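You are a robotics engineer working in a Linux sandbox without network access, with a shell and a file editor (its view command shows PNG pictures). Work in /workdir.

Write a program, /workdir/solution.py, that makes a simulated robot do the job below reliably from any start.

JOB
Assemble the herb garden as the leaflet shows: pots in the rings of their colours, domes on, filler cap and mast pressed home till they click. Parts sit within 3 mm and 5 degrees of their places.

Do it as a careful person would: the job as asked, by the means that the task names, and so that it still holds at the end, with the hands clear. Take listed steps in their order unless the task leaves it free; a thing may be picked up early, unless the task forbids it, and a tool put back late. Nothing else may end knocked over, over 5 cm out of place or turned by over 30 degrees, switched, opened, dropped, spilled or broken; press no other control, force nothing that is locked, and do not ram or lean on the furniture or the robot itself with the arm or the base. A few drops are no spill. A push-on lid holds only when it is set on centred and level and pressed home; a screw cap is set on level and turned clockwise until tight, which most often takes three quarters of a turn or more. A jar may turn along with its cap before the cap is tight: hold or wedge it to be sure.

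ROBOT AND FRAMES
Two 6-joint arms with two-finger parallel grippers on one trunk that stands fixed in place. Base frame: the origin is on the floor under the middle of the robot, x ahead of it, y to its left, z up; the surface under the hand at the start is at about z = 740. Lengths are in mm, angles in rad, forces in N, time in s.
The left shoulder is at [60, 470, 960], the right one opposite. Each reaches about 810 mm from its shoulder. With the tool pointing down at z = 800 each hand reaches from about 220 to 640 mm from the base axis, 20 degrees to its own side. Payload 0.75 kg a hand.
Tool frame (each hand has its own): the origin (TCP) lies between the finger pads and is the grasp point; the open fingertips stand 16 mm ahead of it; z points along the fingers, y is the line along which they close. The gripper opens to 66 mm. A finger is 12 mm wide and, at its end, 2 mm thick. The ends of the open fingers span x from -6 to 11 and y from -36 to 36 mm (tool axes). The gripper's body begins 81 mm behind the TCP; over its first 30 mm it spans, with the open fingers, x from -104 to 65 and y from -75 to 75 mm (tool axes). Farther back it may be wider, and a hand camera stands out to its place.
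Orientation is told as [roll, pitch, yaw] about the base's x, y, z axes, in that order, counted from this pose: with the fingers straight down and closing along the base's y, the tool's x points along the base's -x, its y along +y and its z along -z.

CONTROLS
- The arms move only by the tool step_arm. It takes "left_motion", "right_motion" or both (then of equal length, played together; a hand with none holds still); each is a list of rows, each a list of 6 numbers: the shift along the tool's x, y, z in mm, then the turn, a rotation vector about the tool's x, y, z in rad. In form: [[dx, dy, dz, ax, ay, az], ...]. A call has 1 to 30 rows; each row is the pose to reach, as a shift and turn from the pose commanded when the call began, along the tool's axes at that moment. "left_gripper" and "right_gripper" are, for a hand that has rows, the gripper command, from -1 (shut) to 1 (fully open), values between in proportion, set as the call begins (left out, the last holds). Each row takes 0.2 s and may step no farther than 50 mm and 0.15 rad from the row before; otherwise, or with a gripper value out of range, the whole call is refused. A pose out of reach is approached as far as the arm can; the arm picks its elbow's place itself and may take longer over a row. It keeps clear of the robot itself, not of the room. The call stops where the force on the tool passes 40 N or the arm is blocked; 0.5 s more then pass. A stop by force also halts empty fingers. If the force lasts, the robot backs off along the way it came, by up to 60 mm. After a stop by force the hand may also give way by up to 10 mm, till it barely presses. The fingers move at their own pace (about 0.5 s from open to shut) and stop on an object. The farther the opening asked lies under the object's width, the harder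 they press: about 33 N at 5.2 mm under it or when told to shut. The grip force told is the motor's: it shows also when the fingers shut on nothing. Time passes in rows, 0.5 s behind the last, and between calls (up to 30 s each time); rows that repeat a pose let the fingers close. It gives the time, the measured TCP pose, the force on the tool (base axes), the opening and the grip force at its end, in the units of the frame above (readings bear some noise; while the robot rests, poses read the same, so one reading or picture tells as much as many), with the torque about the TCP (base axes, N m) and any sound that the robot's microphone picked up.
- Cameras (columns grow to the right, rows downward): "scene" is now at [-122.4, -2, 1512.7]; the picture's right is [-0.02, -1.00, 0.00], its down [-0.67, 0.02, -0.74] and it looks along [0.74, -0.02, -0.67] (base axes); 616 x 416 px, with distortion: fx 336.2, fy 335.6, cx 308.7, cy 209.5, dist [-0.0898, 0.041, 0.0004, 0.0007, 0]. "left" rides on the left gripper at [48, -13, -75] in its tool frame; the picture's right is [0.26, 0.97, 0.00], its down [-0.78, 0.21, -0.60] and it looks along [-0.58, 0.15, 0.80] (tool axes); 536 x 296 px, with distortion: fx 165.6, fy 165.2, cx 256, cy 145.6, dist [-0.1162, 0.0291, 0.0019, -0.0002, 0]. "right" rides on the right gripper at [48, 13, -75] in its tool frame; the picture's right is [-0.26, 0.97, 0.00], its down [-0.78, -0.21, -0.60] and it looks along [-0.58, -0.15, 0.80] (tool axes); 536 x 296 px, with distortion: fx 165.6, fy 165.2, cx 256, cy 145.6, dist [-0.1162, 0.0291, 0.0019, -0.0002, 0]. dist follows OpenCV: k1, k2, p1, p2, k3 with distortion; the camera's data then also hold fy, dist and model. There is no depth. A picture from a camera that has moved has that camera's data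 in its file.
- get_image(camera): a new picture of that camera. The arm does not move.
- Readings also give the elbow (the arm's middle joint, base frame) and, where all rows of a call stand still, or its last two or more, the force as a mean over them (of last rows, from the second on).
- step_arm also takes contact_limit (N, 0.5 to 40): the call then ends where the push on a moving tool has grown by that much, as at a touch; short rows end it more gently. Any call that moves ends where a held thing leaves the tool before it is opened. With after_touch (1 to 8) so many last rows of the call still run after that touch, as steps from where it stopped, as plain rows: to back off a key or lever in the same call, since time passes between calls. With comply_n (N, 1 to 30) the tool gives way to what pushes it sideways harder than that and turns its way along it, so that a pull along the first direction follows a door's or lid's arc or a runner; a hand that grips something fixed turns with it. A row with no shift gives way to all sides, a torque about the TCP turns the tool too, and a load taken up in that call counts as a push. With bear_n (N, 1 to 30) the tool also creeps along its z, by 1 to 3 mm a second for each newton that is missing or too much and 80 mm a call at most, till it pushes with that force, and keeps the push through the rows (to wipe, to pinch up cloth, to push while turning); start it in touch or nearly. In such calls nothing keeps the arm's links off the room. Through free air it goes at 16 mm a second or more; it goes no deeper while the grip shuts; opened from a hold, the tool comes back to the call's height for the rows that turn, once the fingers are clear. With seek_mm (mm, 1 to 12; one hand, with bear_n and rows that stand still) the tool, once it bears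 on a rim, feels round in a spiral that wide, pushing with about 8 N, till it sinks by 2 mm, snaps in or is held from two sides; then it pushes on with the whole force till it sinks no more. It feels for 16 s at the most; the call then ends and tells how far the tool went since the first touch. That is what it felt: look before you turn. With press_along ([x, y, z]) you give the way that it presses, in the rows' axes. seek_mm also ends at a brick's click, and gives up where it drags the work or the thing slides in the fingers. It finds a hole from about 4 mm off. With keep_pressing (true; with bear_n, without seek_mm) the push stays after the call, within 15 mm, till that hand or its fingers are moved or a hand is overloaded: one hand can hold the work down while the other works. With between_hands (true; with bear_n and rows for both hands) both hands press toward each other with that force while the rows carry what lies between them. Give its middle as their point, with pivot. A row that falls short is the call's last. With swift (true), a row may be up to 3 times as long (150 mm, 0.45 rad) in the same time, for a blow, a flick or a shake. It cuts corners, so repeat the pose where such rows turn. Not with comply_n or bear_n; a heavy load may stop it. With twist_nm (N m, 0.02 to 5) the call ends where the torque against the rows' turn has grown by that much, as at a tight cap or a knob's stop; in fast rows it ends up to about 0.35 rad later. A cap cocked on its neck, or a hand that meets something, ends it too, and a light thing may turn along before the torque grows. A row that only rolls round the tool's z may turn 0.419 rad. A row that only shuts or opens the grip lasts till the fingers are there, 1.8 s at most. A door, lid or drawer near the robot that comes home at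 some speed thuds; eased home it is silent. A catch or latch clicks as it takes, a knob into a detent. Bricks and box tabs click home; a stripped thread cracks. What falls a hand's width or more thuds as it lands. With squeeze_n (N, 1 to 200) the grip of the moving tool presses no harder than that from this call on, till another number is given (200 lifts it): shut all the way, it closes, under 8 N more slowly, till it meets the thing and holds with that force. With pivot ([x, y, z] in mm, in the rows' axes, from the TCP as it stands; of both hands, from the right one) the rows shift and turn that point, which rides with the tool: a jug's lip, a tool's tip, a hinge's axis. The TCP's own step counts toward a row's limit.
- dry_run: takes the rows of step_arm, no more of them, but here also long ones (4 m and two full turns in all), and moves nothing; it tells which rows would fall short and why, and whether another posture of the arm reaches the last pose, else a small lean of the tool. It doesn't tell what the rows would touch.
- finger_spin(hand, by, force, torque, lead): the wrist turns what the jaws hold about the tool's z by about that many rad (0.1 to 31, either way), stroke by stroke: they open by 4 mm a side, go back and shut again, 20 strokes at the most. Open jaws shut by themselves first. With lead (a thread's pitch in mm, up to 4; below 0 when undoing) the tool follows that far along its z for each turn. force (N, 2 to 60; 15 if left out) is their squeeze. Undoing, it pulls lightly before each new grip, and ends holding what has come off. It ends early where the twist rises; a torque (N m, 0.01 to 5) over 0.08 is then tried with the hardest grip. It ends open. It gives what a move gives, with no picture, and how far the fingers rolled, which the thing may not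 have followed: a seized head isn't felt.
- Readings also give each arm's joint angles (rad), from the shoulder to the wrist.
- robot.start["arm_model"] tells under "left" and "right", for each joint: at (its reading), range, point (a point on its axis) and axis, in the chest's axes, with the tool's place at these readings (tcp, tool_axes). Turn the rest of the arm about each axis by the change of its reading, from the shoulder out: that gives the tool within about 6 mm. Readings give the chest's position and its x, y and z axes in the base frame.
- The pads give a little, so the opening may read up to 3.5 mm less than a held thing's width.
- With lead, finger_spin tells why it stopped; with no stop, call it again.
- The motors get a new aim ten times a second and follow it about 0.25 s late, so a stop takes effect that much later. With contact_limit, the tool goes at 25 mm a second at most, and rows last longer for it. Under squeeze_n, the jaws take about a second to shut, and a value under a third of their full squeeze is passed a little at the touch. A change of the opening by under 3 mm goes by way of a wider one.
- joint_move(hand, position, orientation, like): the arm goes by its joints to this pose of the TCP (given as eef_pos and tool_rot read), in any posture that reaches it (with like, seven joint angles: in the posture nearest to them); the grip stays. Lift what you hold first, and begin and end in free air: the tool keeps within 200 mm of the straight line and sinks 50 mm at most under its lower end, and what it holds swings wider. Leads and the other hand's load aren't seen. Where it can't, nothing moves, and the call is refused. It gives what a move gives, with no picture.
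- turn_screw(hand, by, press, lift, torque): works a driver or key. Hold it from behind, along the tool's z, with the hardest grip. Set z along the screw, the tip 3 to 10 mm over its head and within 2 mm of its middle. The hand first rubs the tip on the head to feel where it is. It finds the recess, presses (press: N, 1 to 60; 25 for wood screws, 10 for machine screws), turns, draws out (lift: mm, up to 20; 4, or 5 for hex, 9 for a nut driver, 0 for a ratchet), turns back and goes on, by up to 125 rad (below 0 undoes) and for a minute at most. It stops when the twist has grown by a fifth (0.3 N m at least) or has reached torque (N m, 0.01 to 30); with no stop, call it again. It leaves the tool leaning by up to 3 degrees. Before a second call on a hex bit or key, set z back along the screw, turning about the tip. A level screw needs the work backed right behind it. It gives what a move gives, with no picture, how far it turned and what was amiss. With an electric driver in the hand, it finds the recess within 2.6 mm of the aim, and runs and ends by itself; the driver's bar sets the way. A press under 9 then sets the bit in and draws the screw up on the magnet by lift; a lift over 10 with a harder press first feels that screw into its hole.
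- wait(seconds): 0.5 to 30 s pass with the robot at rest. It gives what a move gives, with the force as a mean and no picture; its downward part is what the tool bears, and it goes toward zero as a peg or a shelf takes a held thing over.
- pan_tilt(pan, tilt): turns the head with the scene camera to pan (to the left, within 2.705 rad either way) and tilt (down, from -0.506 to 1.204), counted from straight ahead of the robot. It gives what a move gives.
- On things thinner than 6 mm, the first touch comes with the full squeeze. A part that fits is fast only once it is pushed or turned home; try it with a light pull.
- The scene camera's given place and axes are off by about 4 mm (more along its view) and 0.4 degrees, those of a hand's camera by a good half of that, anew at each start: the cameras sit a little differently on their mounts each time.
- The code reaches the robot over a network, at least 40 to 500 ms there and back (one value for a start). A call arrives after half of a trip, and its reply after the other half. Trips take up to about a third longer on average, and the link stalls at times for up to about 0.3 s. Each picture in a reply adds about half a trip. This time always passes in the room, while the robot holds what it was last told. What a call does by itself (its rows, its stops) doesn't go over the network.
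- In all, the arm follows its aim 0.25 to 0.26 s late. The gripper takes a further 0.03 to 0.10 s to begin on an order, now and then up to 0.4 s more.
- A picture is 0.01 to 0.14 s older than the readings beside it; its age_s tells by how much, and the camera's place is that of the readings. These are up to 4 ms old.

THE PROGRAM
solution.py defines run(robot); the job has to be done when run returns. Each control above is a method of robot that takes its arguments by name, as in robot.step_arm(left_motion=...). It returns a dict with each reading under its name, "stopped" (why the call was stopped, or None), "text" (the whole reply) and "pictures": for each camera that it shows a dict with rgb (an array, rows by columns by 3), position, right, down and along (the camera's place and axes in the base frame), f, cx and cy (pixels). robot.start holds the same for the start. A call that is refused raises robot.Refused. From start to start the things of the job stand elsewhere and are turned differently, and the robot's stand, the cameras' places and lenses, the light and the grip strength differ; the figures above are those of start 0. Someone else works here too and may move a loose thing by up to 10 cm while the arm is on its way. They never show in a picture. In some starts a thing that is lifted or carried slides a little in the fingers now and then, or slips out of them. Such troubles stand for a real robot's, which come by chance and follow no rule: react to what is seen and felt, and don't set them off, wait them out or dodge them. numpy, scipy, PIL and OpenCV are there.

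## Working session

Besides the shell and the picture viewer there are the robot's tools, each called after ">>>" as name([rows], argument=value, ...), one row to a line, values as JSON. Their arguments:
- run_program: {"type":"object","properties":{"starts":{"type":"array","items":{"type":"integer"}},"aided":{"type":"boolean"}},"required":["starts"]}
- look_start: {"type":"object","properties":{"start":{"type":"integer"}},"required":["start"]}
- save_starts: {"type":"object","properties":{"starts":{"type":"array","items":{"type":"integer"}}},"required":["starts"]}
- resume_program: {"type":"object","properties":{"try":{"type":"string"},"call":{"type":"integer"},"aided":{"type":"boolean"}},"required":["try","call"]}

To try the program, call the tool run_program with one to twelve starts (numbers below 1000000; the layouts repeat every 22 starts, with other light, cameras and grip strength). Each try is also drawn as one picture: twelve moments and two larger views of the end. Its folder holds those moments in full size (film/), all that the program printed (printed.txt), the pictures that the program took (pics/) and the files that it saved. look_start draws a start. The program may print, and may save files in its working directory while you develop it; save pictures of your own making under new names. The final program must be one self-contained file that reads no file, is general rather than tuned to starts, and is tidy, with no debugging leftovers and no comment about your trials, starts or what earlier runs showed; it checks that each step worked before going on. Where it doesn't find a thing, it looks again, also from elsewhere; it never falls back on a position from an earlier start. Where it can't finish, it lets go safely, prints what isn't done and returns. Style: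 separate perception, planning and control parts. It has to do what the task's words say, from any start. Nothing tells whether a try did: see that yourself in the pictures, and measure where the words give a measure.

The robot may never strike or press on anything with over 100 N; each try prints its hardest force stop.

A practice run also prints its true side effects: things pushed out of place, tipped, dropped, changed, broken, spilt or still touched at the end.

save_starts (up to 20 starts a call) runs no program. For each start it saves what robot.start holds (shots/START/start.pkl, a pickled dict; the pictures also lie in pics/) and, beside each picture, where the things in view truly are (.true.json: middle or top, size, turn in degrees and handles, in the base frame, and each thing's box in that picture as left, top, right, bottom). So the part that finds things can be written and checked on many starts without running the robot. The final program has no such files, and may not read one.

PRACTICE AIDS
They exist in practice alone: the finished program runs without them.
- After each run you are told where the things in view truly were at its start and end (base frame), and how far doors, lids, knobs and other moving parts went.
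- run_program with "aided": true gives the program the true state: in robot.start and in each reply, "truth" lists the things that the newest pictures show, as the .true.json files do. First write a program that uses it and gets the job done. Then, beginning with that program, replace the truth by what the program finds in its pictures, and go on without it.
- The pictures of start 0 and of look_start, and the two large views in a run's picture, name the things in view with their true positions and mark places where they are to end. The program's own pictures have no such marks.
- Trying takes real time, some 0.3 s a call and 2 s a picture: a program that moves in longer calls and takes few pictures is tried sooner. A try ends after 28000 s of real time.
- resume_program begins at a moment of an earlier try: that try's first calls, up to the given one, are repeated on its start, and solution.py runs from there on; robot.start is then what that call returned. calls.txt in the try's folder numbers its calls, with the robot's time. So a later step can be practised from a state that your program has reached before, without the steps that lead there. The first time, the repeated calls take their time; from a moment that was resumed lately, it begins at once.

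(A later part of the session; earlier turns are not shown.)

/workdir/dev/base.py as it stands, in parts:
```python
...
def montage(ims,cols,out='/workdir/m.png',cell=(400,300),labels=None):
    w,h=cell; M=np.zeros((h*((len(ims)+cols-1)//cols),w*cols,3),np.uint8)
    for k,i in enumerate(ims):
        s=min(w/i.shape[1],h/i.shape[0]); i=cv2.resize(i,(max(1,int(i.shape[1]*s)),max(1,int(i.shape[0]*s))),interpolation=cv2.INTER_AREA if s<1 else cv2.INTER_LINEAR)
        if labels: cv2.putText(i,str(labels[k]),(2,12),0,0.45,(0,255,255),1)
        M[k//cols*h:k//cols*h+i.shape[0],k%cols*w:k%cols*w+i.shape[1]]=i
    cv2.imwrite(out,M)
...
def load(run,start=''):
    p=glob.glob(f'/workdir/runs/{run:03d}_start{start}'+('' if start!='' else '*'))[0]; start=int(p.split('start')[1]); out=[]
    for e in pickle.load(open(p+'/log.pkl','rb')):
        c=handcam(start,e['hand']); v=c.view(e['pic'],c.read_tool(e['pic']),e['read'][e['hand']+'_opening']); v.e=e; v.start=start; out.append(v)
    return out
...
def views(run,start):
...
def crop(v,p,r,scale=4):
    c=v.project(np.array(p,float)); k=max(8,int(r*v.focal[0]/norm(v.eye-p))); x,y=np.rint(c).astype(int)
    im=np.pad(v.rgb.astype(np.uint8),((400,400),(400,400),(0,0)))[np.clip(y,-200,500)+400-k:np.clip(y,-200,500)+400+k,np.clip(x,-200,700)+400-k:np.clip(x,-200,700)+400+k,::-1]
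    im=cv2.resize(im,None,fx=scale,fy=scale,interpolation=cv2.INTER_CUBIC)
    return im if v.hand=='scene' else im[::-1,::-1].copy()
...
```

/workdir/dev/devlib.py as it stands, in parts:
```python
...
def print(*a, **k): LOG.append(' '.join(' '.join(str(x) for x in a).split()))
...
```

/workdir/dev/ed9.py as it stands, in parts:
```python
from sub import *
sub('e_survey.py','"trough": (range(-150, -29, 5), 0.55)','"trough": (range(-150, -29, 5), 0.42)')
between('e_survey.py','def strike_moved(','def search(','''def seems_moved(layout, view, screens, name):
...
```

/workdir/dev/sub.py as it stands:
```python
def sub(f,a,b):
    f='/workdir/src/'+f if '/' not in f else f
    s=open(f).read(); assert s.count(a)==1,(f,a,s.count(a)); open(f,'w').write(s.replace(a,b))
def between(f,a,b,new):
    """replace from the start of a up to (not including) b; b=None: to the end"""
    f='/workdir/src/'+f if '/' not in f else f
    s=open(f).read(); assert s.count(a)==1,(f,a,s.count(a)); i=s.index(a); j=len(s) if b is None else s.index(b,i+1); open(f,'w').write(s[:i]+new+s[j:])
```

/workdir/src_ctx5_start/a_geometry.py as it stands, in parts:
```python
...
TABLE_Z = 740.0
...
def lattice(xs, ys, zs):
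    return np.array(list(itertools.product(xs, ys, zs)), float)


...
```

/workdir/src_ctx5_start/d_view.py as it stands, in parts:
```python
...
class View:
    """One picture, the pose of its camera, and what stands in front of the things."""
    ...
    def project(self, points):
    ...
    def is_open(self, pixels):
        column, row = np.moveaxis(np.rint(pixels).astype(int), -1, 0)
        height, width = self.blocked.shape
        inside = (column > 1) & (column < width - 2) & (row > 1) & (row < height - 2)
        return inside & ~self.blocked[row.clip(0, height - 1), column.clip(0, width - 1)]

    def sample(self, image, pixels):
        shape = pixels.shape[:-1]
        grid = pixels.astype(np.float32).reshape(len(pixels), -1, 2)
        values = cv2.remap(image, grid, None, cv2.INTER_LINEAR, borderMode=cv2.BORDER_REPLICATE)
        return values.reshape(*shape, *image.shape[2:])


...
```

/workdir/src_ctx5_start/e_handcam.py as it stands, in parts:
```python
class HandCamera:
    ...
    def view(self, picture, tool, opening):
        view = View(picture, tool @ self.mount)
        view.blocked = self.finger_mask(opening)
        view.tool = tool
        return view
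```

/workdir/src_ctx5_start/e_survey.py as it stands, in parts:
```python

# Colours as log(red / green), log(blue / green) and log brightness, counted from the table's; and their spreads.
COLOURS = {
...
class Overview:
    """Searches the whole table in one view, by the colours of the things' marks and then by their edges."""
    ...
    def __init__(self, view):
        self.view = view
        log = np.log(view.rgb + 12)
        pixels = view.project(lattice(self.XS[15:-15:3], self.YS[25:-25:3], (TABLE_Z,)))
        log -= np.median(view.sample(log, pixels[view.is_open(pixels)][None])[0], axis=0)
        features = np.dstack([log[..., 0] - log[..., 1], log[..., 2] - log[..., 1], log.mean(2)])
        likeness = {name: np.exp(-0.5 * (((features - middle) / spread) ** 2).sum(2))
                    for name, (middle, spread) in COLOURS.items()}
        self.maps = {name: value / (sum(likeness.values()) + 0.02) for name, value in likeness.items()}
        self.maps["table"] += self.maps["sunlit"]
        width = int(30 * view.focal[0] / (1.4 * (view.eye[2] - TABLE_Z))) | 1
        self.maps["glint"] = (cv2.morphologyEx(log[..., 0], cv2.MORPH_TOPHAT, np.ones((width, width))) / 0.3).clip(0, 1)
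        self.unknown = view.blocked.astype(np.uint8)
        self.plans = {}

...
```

View /workdir/m.png

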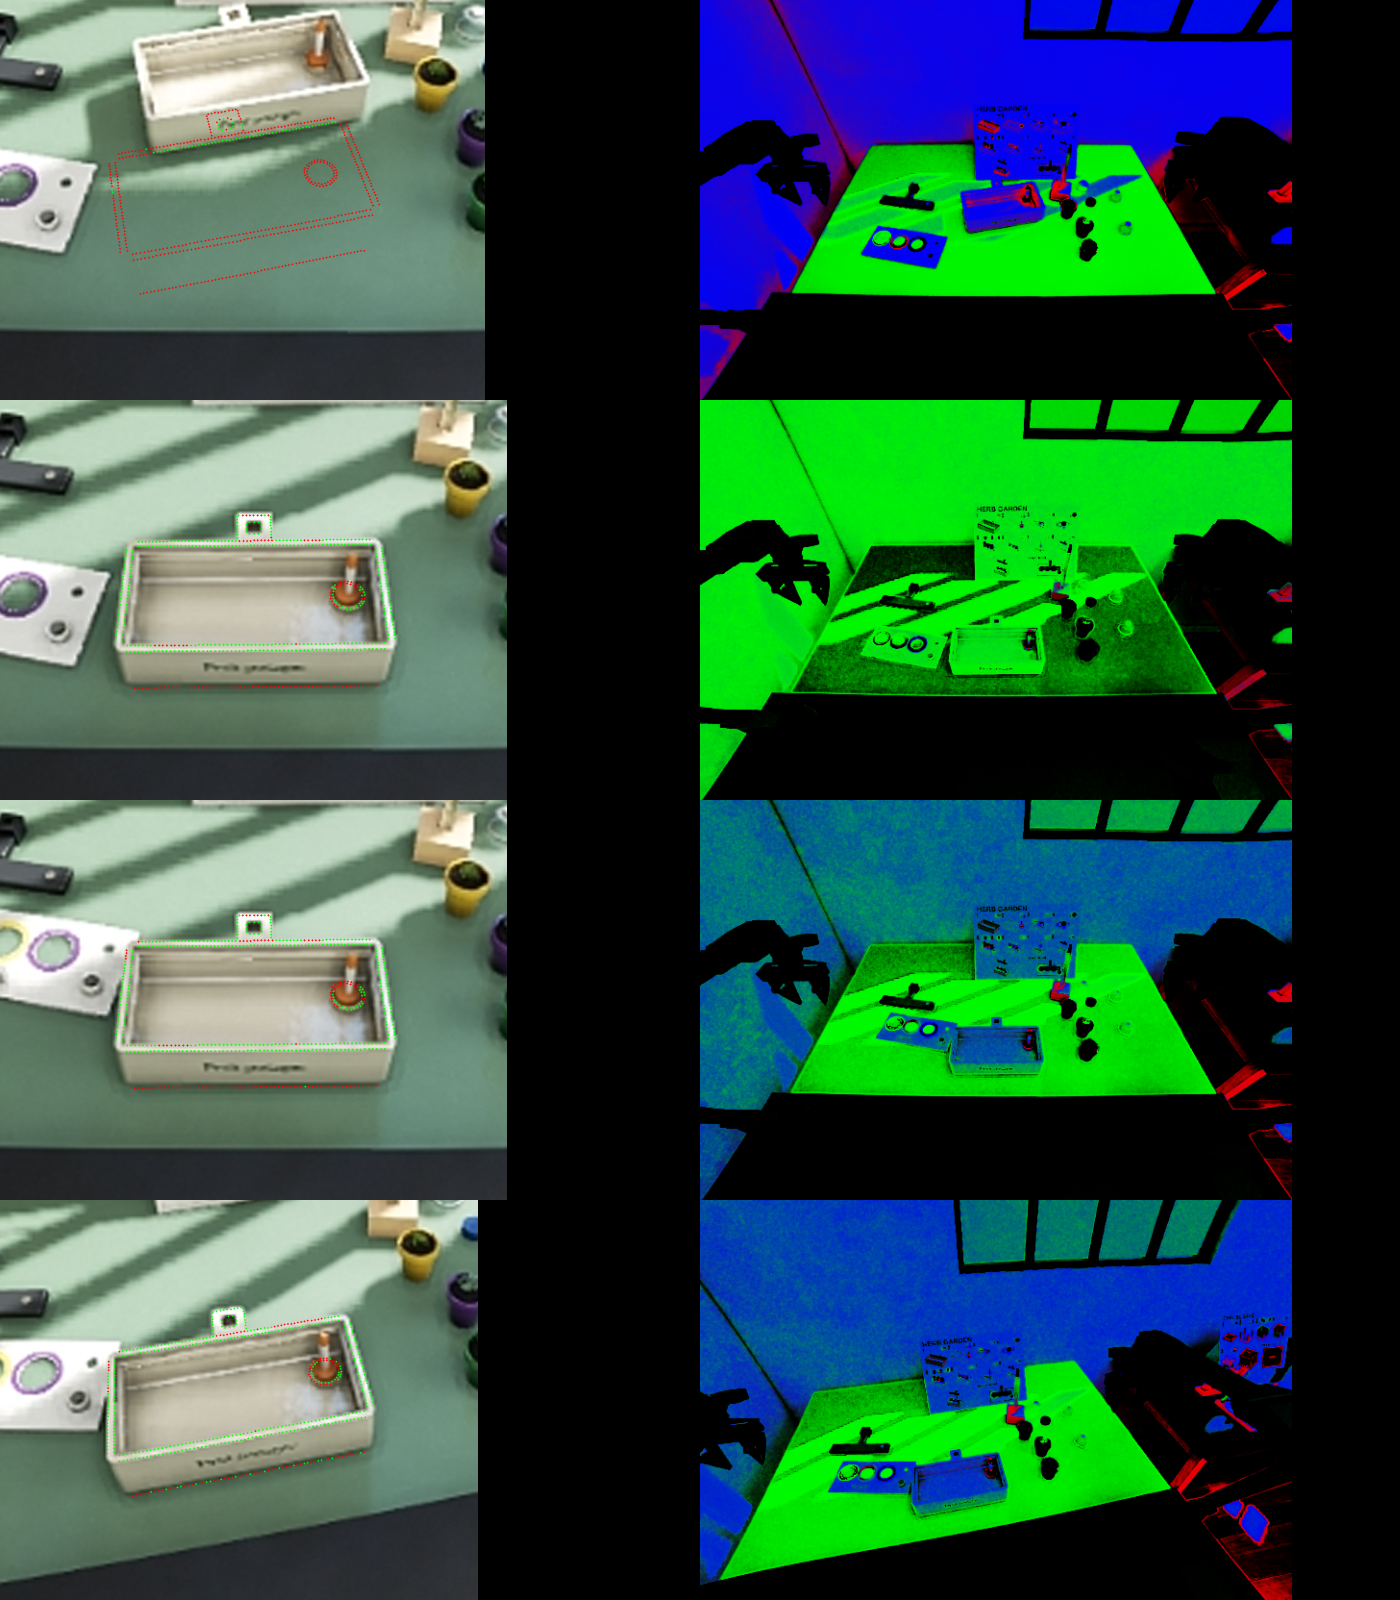

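```bash
cd /workdir/dev; ls ../runs/026_start202/pics | grep png | tr '\n' ' ' | sed 's/.png//g' | tail -c 2500; tail -5 ../runs/026_start202/calls.txt
```

```text
069_right 072_right 074_right 076_right 078_right 081_right 084_right 086_right 089_right 091_right 094_right 097_right 099_right 102_right 105_scene 107_left 110_left 112_left 114_right 117_right 119_right 121_right 123_right 134_right 138_scene 140_left 142_left 144_left 147_left 149_left 152_left 154_left 158_right 160_right 161_left 163_right 165_right 168_left 169_right 172_right 176_scene 178_right 180_right 182_right 184_right 188_right 190_right 192_right 194_right 197_right 199_right 204_scene 206_right 208_right 210_right 212_right 214_right 217_right 220_right 222_right 224_right 226_right 228_right 231_right 233_right 236_right 238_scene 240_right 242_right 244_right 247_right 250_right 252_right 254_right 256_right 258_right 261_right 264_scene 266_right 268_right 270_right 273_right 275_right 278_right 280_right 282_right 285_right 287_scene 289_right 291_right 293_right 296_right 298_right 300_right 303_right 306_right 308_right 310_right 312_right 315_right 318_scene 320_right 322_right 324_right 326_right 329_right 331_right 333_right 336_right 338_right 341_right 343_right 345_right 347_right 349_right 351_right 353_right 357_right 359_scene 361_right 363_right 365_right 368_right 370_right 372_right 374_right 377_right 380_right 382_right 384_right 386_right 388_right 390_right 392_right 395_right 398_scene 400_right 402_right 404_right 406_right 408_right 411_right 413_right 417_left 419_left 420_right 422_left 424_left 426_left 428_left 430_left 432_left 434_left 436_left 438_left 440_right 441_left 444_left 446_left 449_left 451_left 453_left 455_left 457_left 459_left 461_left 463_left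 465_left 467_right 468_left 472_left 474_left 476_left 478_left 480_left 482_right 483_left 486_left 488_left 493_right 498_scene 500_right 503_left 505_left 506_right 508_left 510_left 512_left 514_left 516_left 518_left 521_left 523_left 525_left 527_right 528_left 530_right 531_left 537_scene 539_left 541_left 543_left 546_left 549_left 552_right 554_right 555_left 557_right 559_right 561_right 563_right 566_right 568_right 570_right 572_right 574_right 576_right 578_right 580_right 582_left 583_right 586_left 593_scene 595_left 598_right 600_right 601_left 604_left 610_scene 612_left 615_right 617_right 618_left 621_left 625_left 633_scene 635_left 637_left 639_left 642_left 644_left 647_right 649_right 650_left 652_right 654_right 656_right 658_right 661_right 663_right 665_right 667_right 669_right 671_left 672_right 674_left 675_right 678_right 628 1158.9 s step_arm
629 1160.6 s step_arm
630 1160.7 s get_image
631 1167.4 s step_arm
632 1172.2 s step_arm
```

View /workdir/runs/026_start202/film.png

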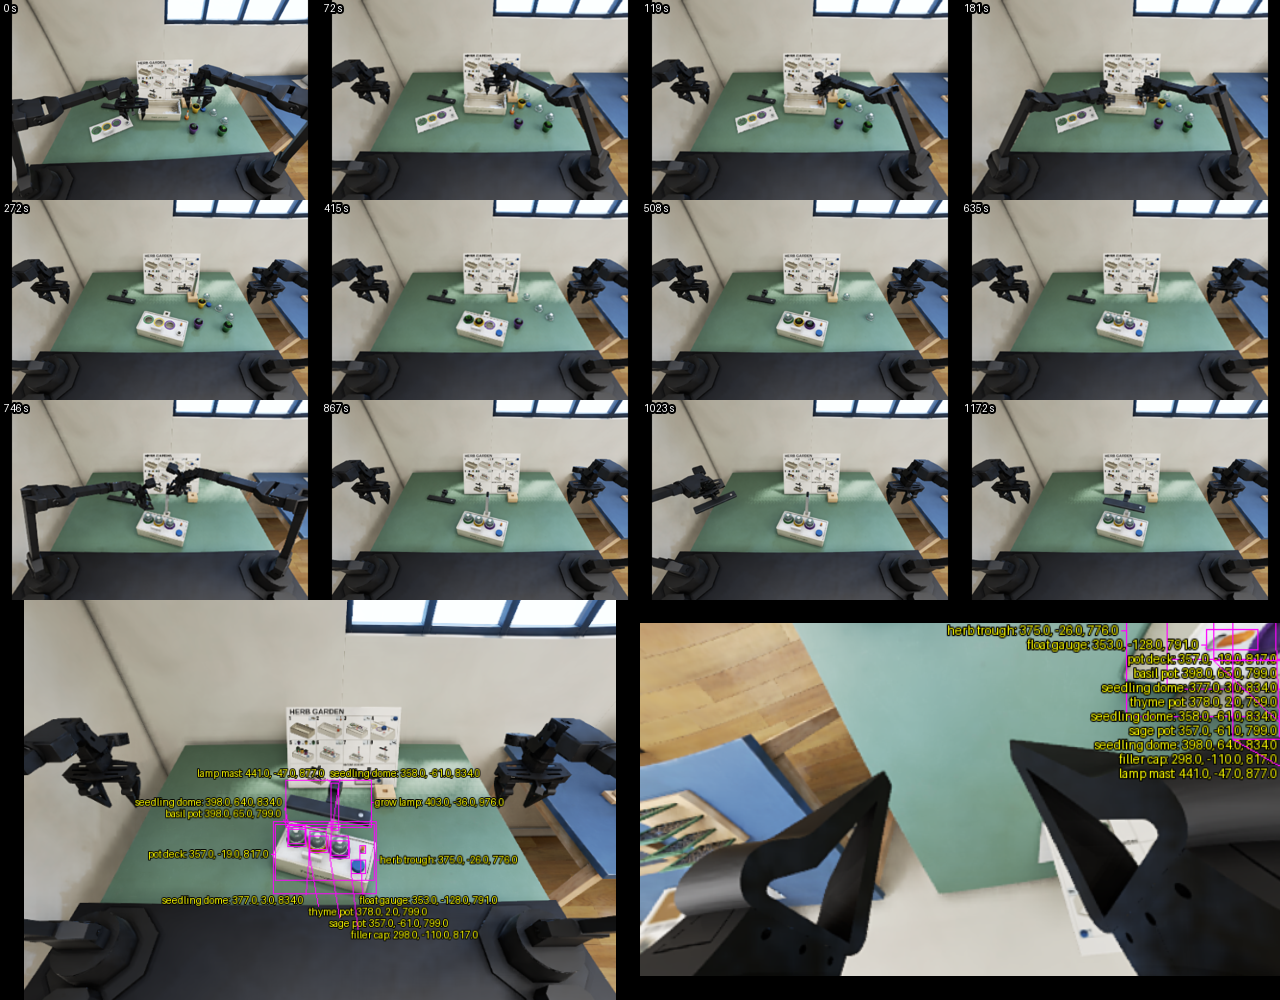

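```bash
cd /workdir/dev; cat > u2.py <<'E'
from base import *
run,start=int(sys.argv[1]),int(sys.argv[2]); names=sys.argv[3:]
ims=[]
for n in names:
    f=glob.glob(f'/workdir/runs/{run:03d}_start{start}/pics/{int(n):03d}_*.png')[0]
    im=cv2.imread(f); ims.append(im if 'scene' in f else im[::-1,::-1].copy())
montage(ims,4,cell=(480,266),labels=names)
E
python u2.py 26 202 543 546 549 552 554 555 557 563 570 578 580 582 583 586 595 598 600 601 604 612 615 617 618 621 644 647 650 669
```

```text
(no output)
```

View /workdir/m.png

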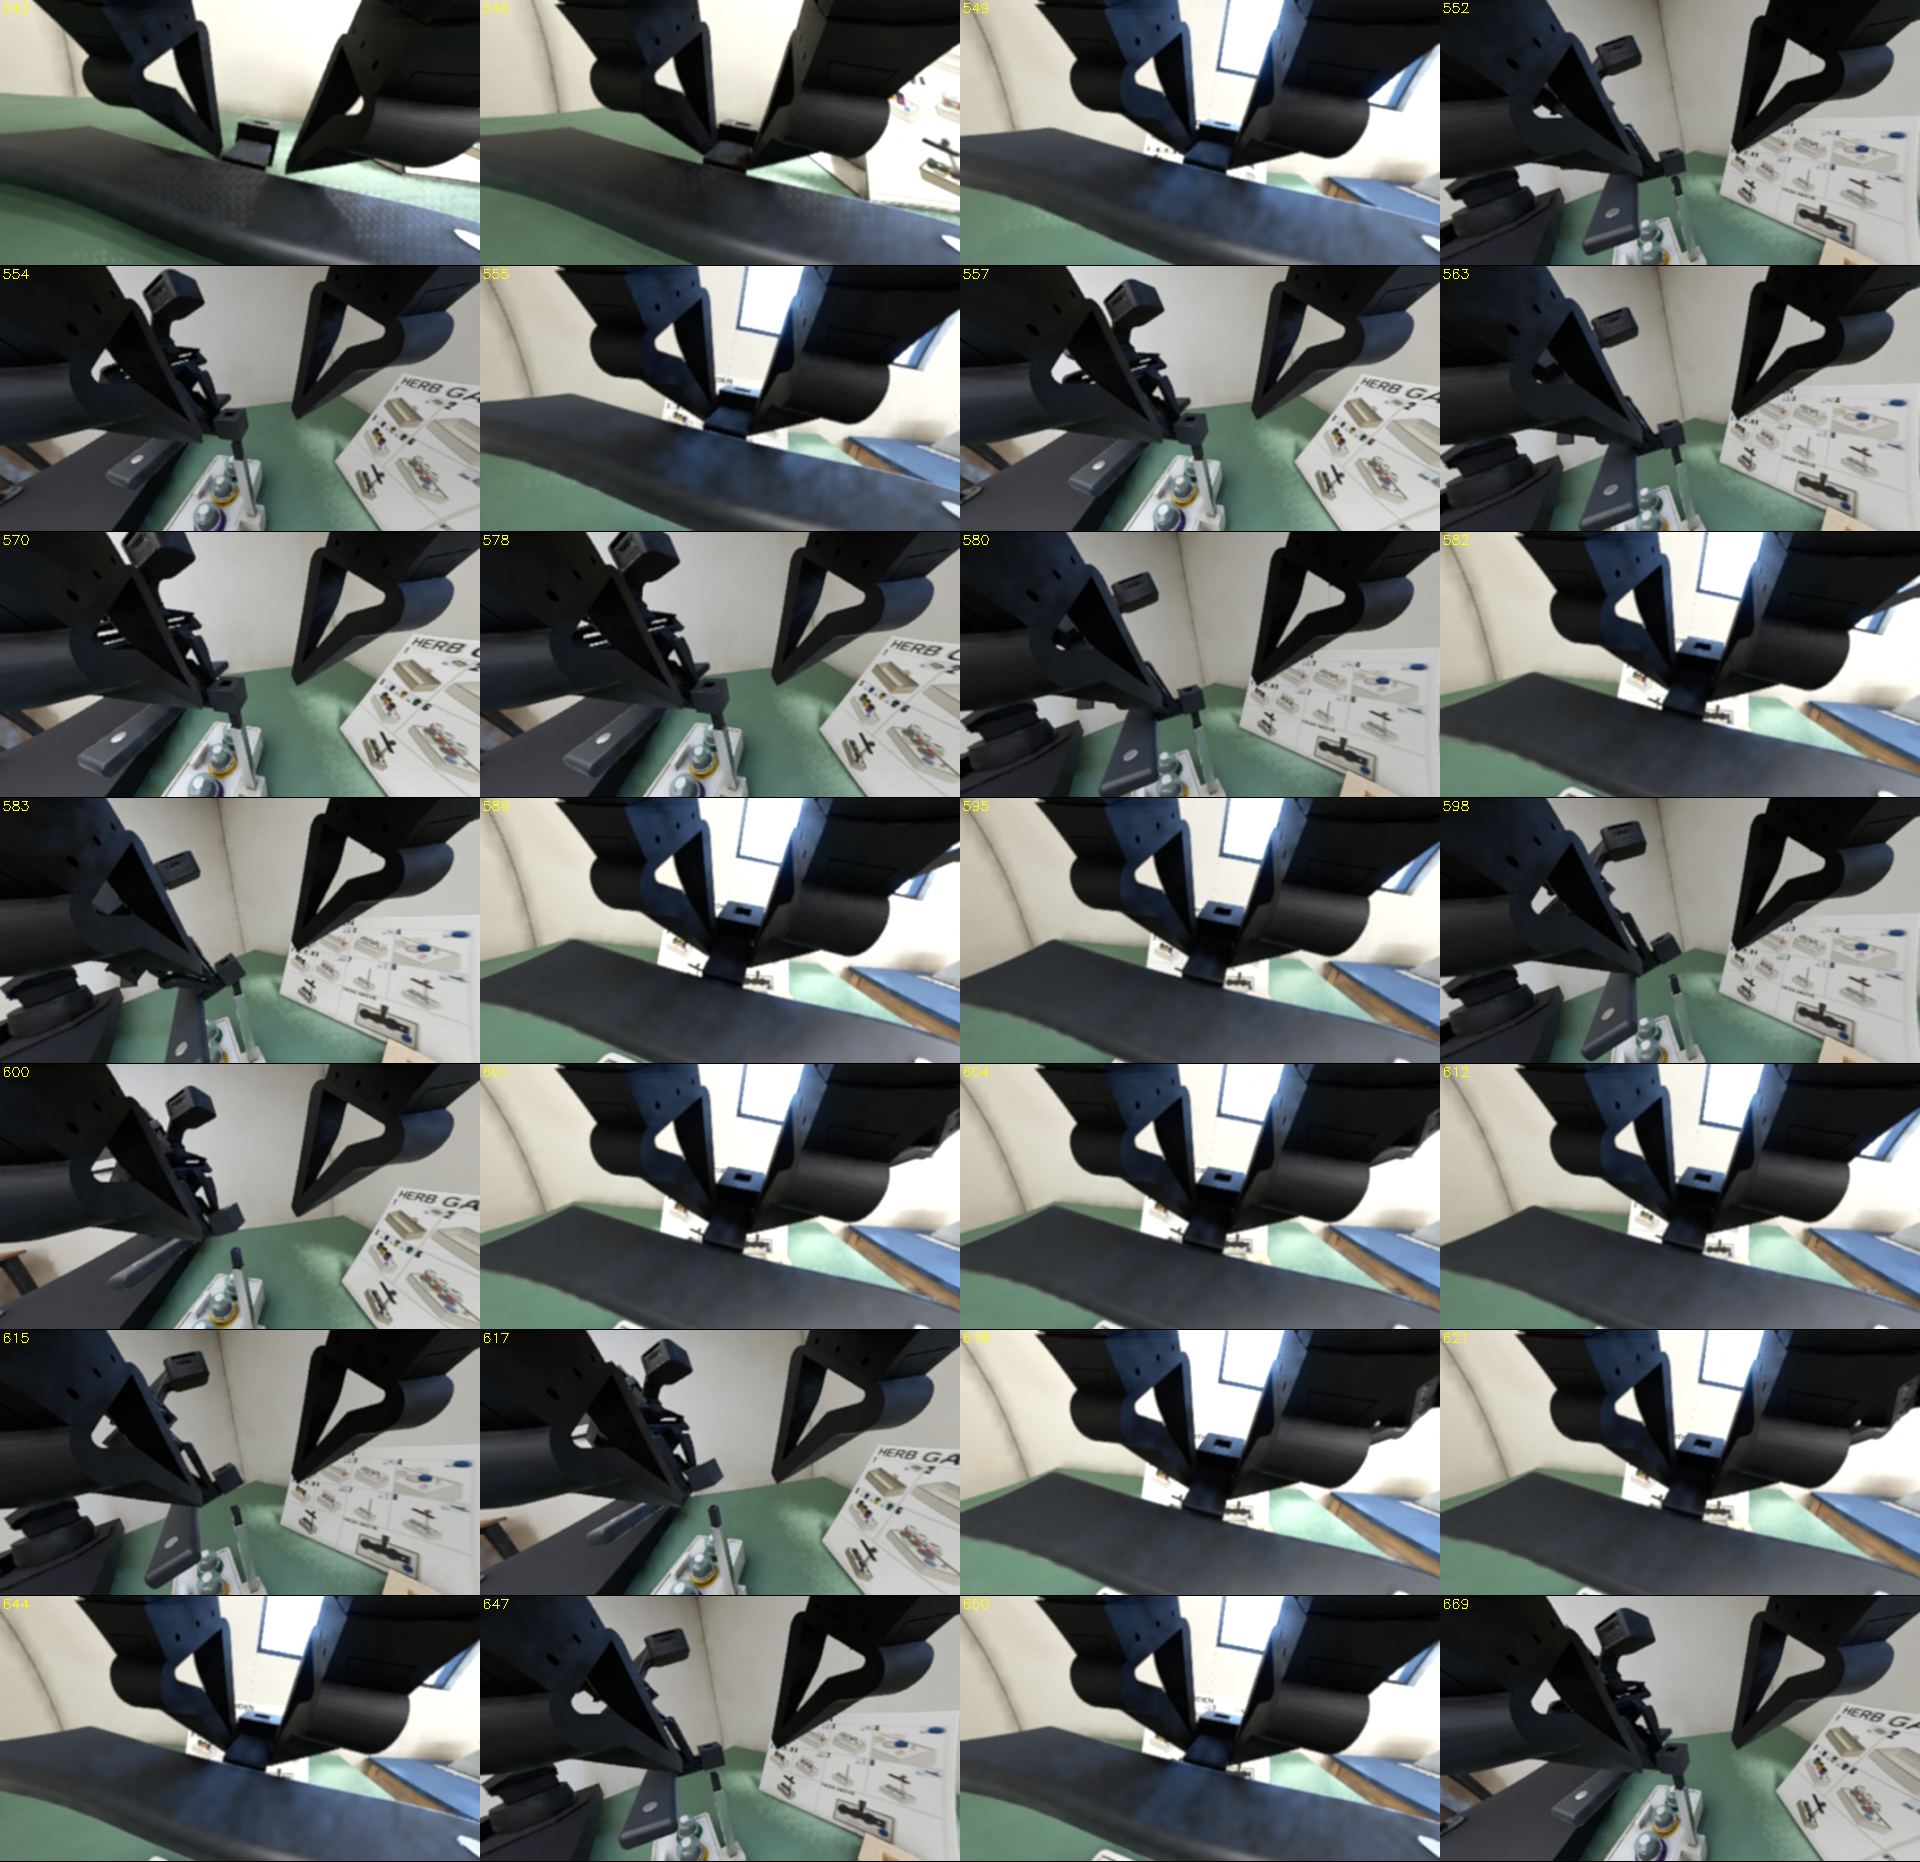

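```bash
cd /workdir/dev; cat > u3.py <<'E'
from base import *
# collect all scene views of full runs
out=[]
for p in sorted(glob.glob('/workdir/runs/0[12][0-9]_start*')):
    for f in sorted(glob.glob(p+'/pics/*_scene.png'))[1:]:
        d=json.load(open(f[:-3]+'json')); d['rgb']=cv2.imread(f)[:,:,::-1].copy(); v=View(d)
        log=np.log(v.rgb+12); px=v.project(lattice(Overview.XS[15:-15:3],Overview.YS[25:-25:3],(TABLE_Z,)))
        s=v.sample(log,px[v.is_open(px)][None])[0]
        a=np.median(s,0); g=s[:,1]-s[:,0]; b=np.median(s[g>=np.median(g)],0)
        # reference: near strip that is always in shade?
        F=lambda c: np.array([c[0]-c[1],c[2]-c[1],c.mean()])
        out.append((f[14:],F(a),F(b)))
A=np.array([o[1] for o in out]); B=np.array([o[2] for o in out]); D=A-B
print(len(out)); print('old',A.mean(0),A.std(0)); print('new',B.mean(0),B.std(0)); print('diff pct',np.percentile(D,[0,5,25,50,75,95,100],axis=0))
for k in np.argsort(-D[:,2])[:12]: print(out[k])
for k in np.argsort(-B[:,0])[:5]: print(out[k])
E
python u3.py
```

```text
966
old [-0.23 -0.18  4.9 ] [0.04 0.04 0.11]
new [-0.24 -0.19  4.87] [0.04 0.04 0.09]
diff pct [[ 0.   -0.02 -0.06]
 [ 0.01 -0.01 -0.03]
 [ 0.01  0.   -0.01]
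 [ 0.01  0.01  0.02]
 [ 0.02  0.01  0.05]
 [ 0.03  0.03  0.11]
 [ 0.16  0.06  0.19]]
('026_start201/pics/214_scene.png', array([-0.15, -0.14,  4.96], dtype=float32), array([-0.25, -0.18,  4.77], dtype=float32))
('026_start201/pics/139_scene.png', array([-0.09, -0.13,  5.  ], dtype=float32), array([-0.26, -0.17,  4.81], dtype=float32))
('026_start201/pics/192_scene.png', array([-0.16, -0.14,  4.96], dtype=float32), array([-0.25, -0.17,  4.78], dtype=float32))
('026_start201/pics/194_scene.png', array([-0.15, -0.14,  4.97], dtype=float32), array([-0.25, -0.17,  4.78], dtype=float32))
('026_start201/pics/148_scene.png', array([-0.16, -0.14,  4.97], dtype=float32), array([-0.25, -0.17,  4.78], dtype=float32))
('026_start201/pics/170_scene.png', array([-0.16, -0.13,  4.97], dtype=float32), array([-0.26, -0.18,  4.78], dtype=float32))
('026_start201/pics/172_scene.png', array([-0.16, -0.14,  4.97], dtype=float32), array([-0.25, -0.17,  4.78], dtype=float32))
('026_start201/pics/150_scene.png', array([-0.17, -0.15,  4.97], dtype=float32), array([-0.25, -0.17,  4.78], dtype=float32))
('026_start201/pics/216_scene.png', array([-0.16, -0.14,  4.97], dtype=float32), array([-0.25, -0.17,  4.79], dtype=float32))
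('019_start15/pics/109_scene.png', array([-0.17, -0.17,  4.89], dtype=float32), array([-0.2 , -0.22,  4.75], dtype=float32))
('019_start15/pics/110_scene.png', array([-0.17, -0.17,  4.89], dtype=float32), array([-0.2 , -0.22,  4.75], dtype=float32))
('014_start15/pics/102_scene.png', array([-0.17, -0.18,  4.88], dtype=float32), array([-0.2 , -0.22,  4.75], dtype=float32))
('014_start14/pics/005_scene.png', array([-0.15, -0.26,  4.97], dtype=float32), array([-0.17, -0.28,  4.93], dtype=float32))
('014_start14/pics/037_scene.png', array([-0.15, -0.26,  4.97], dtype=float32), array([-0.17, -0.28,  4.93], dtype=float32))
('014_start14/pics/066_scene.png', array([-0.15, -0.26,  4.97], dtype=float32), array([-0.17, -0.28,  4.93], dtype=float32))
('014_start14/pics/065_scene.png', array([-0.15, -0.26,  4.97], dtype=float32), array([-0.17, -0.28,  4.92], dtype=float32))
('014_start14/pics/038_scene.png', array([-0.15, -0.26,  4.97], dtype=float32), array([-0.17, -0.28,  4.92], dtype=float32))
```

```bash
cd /workdir/dev; cat > u4.py <<'E'
from base import *
ims=[];lab=[]
for s in (1,5,10,11):
    V=views(25,s); E=[(i,v) for i,v in enumerate(V) if v.tag=='end']
    print(s,[(i,v.hand) for i,v in E])
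    v=E[0][1]; im=cv2.resize(v.rgb.astype(np.uint8)[130:330,150:560,::-1],None,fx=2.3,fy=2.3,interpolation=cv2.INTER_CUBIC); ims.append(im); lab.append(s)
montage(ims,2,cell=(943,460),labels=lab)
E
python u4.py
```

```text
1 [(62, 'scene'), (63, 'scene'), (64, 'scene'), (65, 'scene'), (66, 'right'), (67, 'right'), (68, 'right'), (69, 'left'), (70, 'left'), (71, 'left')]
5 [(64, 'scene'), (65, 'scene'), (66, 'scene'), (67, 'scene'), (68, 'right'), (69, 'right'), (70, 'right'), (71, 'left'), (72, 'left'), (73, 'left')]
10 [(64, 'scene'), (65, 'scene'), (66, 'scene'), (67, 'scene'), (68, 'right'), (69, 'right'), (70, 'right'), (71, 'left'), (72, 'left'), (73, 'left')]
11 [(64, 'scene'), (65, 'scene'), (66, 'scene'), (67, 'scene'), (68, 'right'), (69, 'right'), (70, 'right'), (71, 'left'), (72, 'left'), (73, 'left')]
```

View /workdir/m.png

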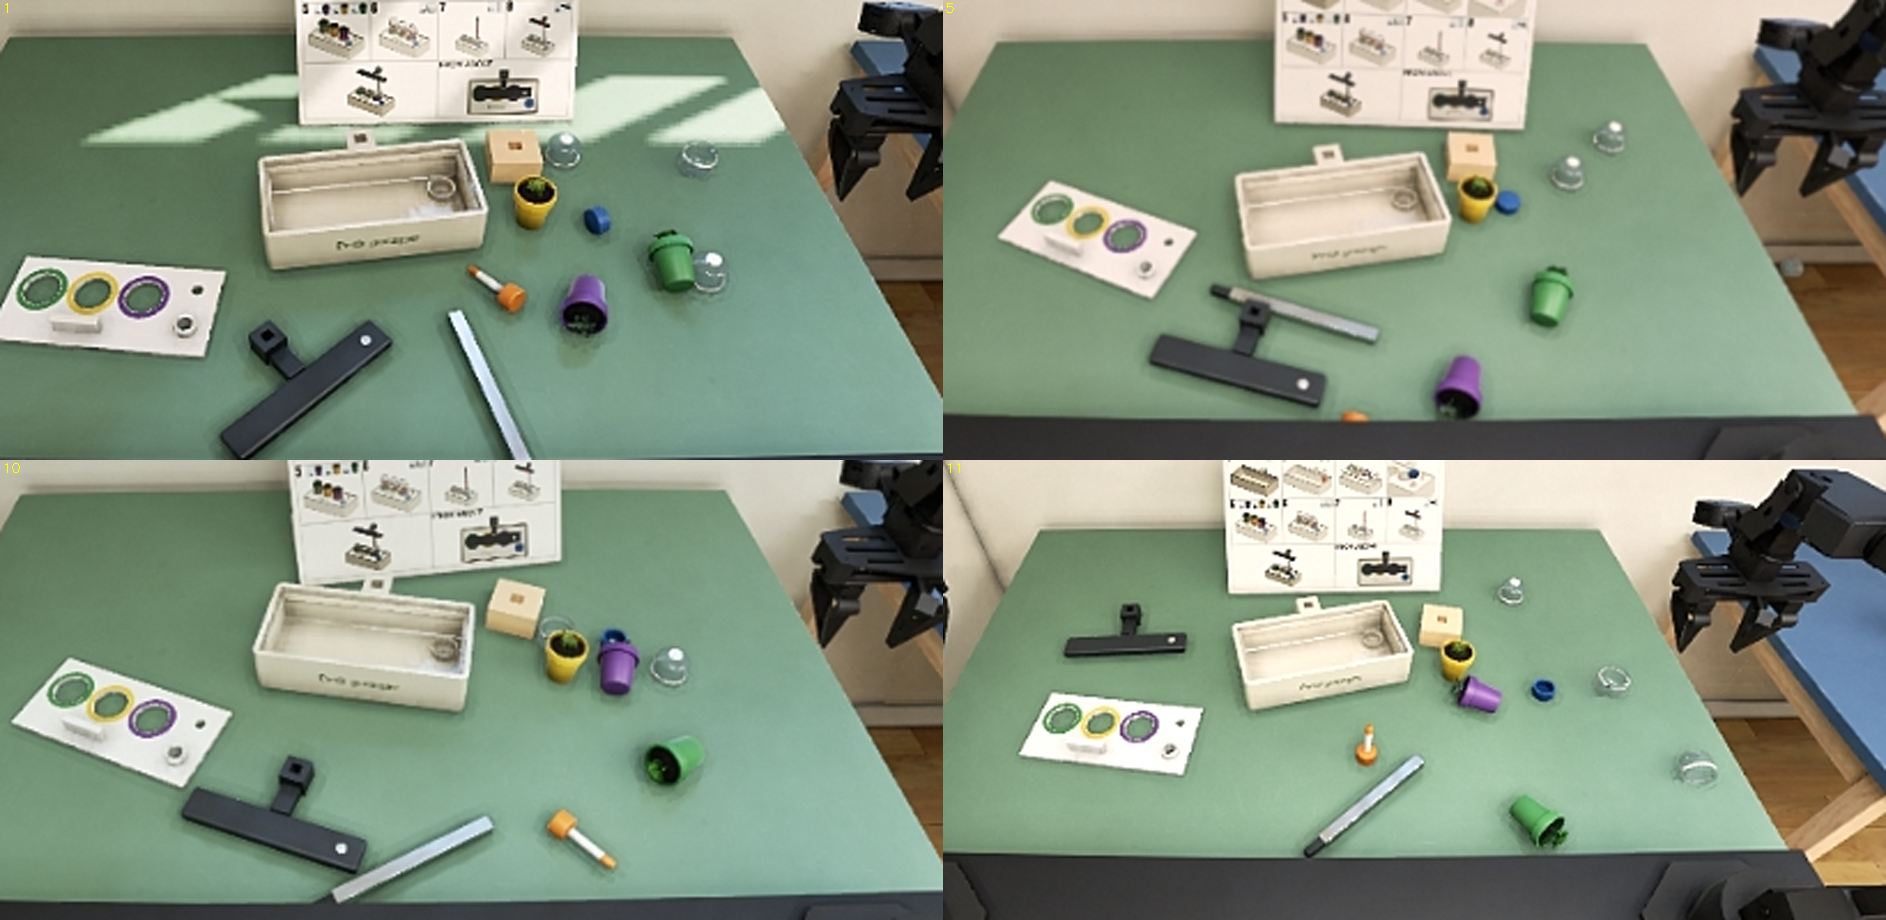

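```bash
cd /workdir/dev; python - <<'E'
from sub import *
sub('e_survey.py',"""        log -= np.median(view.sample(log, pixels[view.is_open(pixels)][None])[0], axis=0)
""","""        samples = view.sample(log, pixels[view.is_open(pixels)][None])[0]
        greenness = samples[:, 1] - samples[:, 0]
        log -= np.median(samples[greenness >= np.median(greenness)], axis=0)
""")
sub('e_survey.py',"counted from the table's; and their spreads.","counted from the shaded table's; and their spreads.")
E
cat > u5.py <<'E'
from base import *
ims=[];lab=[]
for s in (1,10,11):
    V=views(25,s); E=[(i,v) for i,v in enumerate(V) if v.tag=='end']
    T={(t['name'],tuple(t['centre'])):t for i,v in E for t in v.e['truth'] if t['tilt']>5 and t['name'] in('seedling dome','filler cap') and t['centre'][2]>700}
    for t in T.values():
        c=np.array(t['centre'])
        for i,v in [E[0]]+E[4:7]:
            if v.is_open(v.project(c)[None])[0]: ims.append(crop(v,c,45,6)); lab.append(f"{s} {i} {t['name'][:4]} {t['tilt']} y{t['yaw']}")
V=views(22,102)
for i in range(188,len(V)):
    v=V[i]
    if 'lamp' in v.W and v.W['lamp'][2,3]<760:
        c=v.W['lamp'][:3,3]
        if v.is_open(v.project(c)[None])[0] and len(ims)<40: ims.append(crop(v,c,130,6)); lab.append(f'{i} {v.hand}')
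montage(ims,8,cell=(220,220),labels=lab)
E
python u5.py
```

```text
(no output)
```

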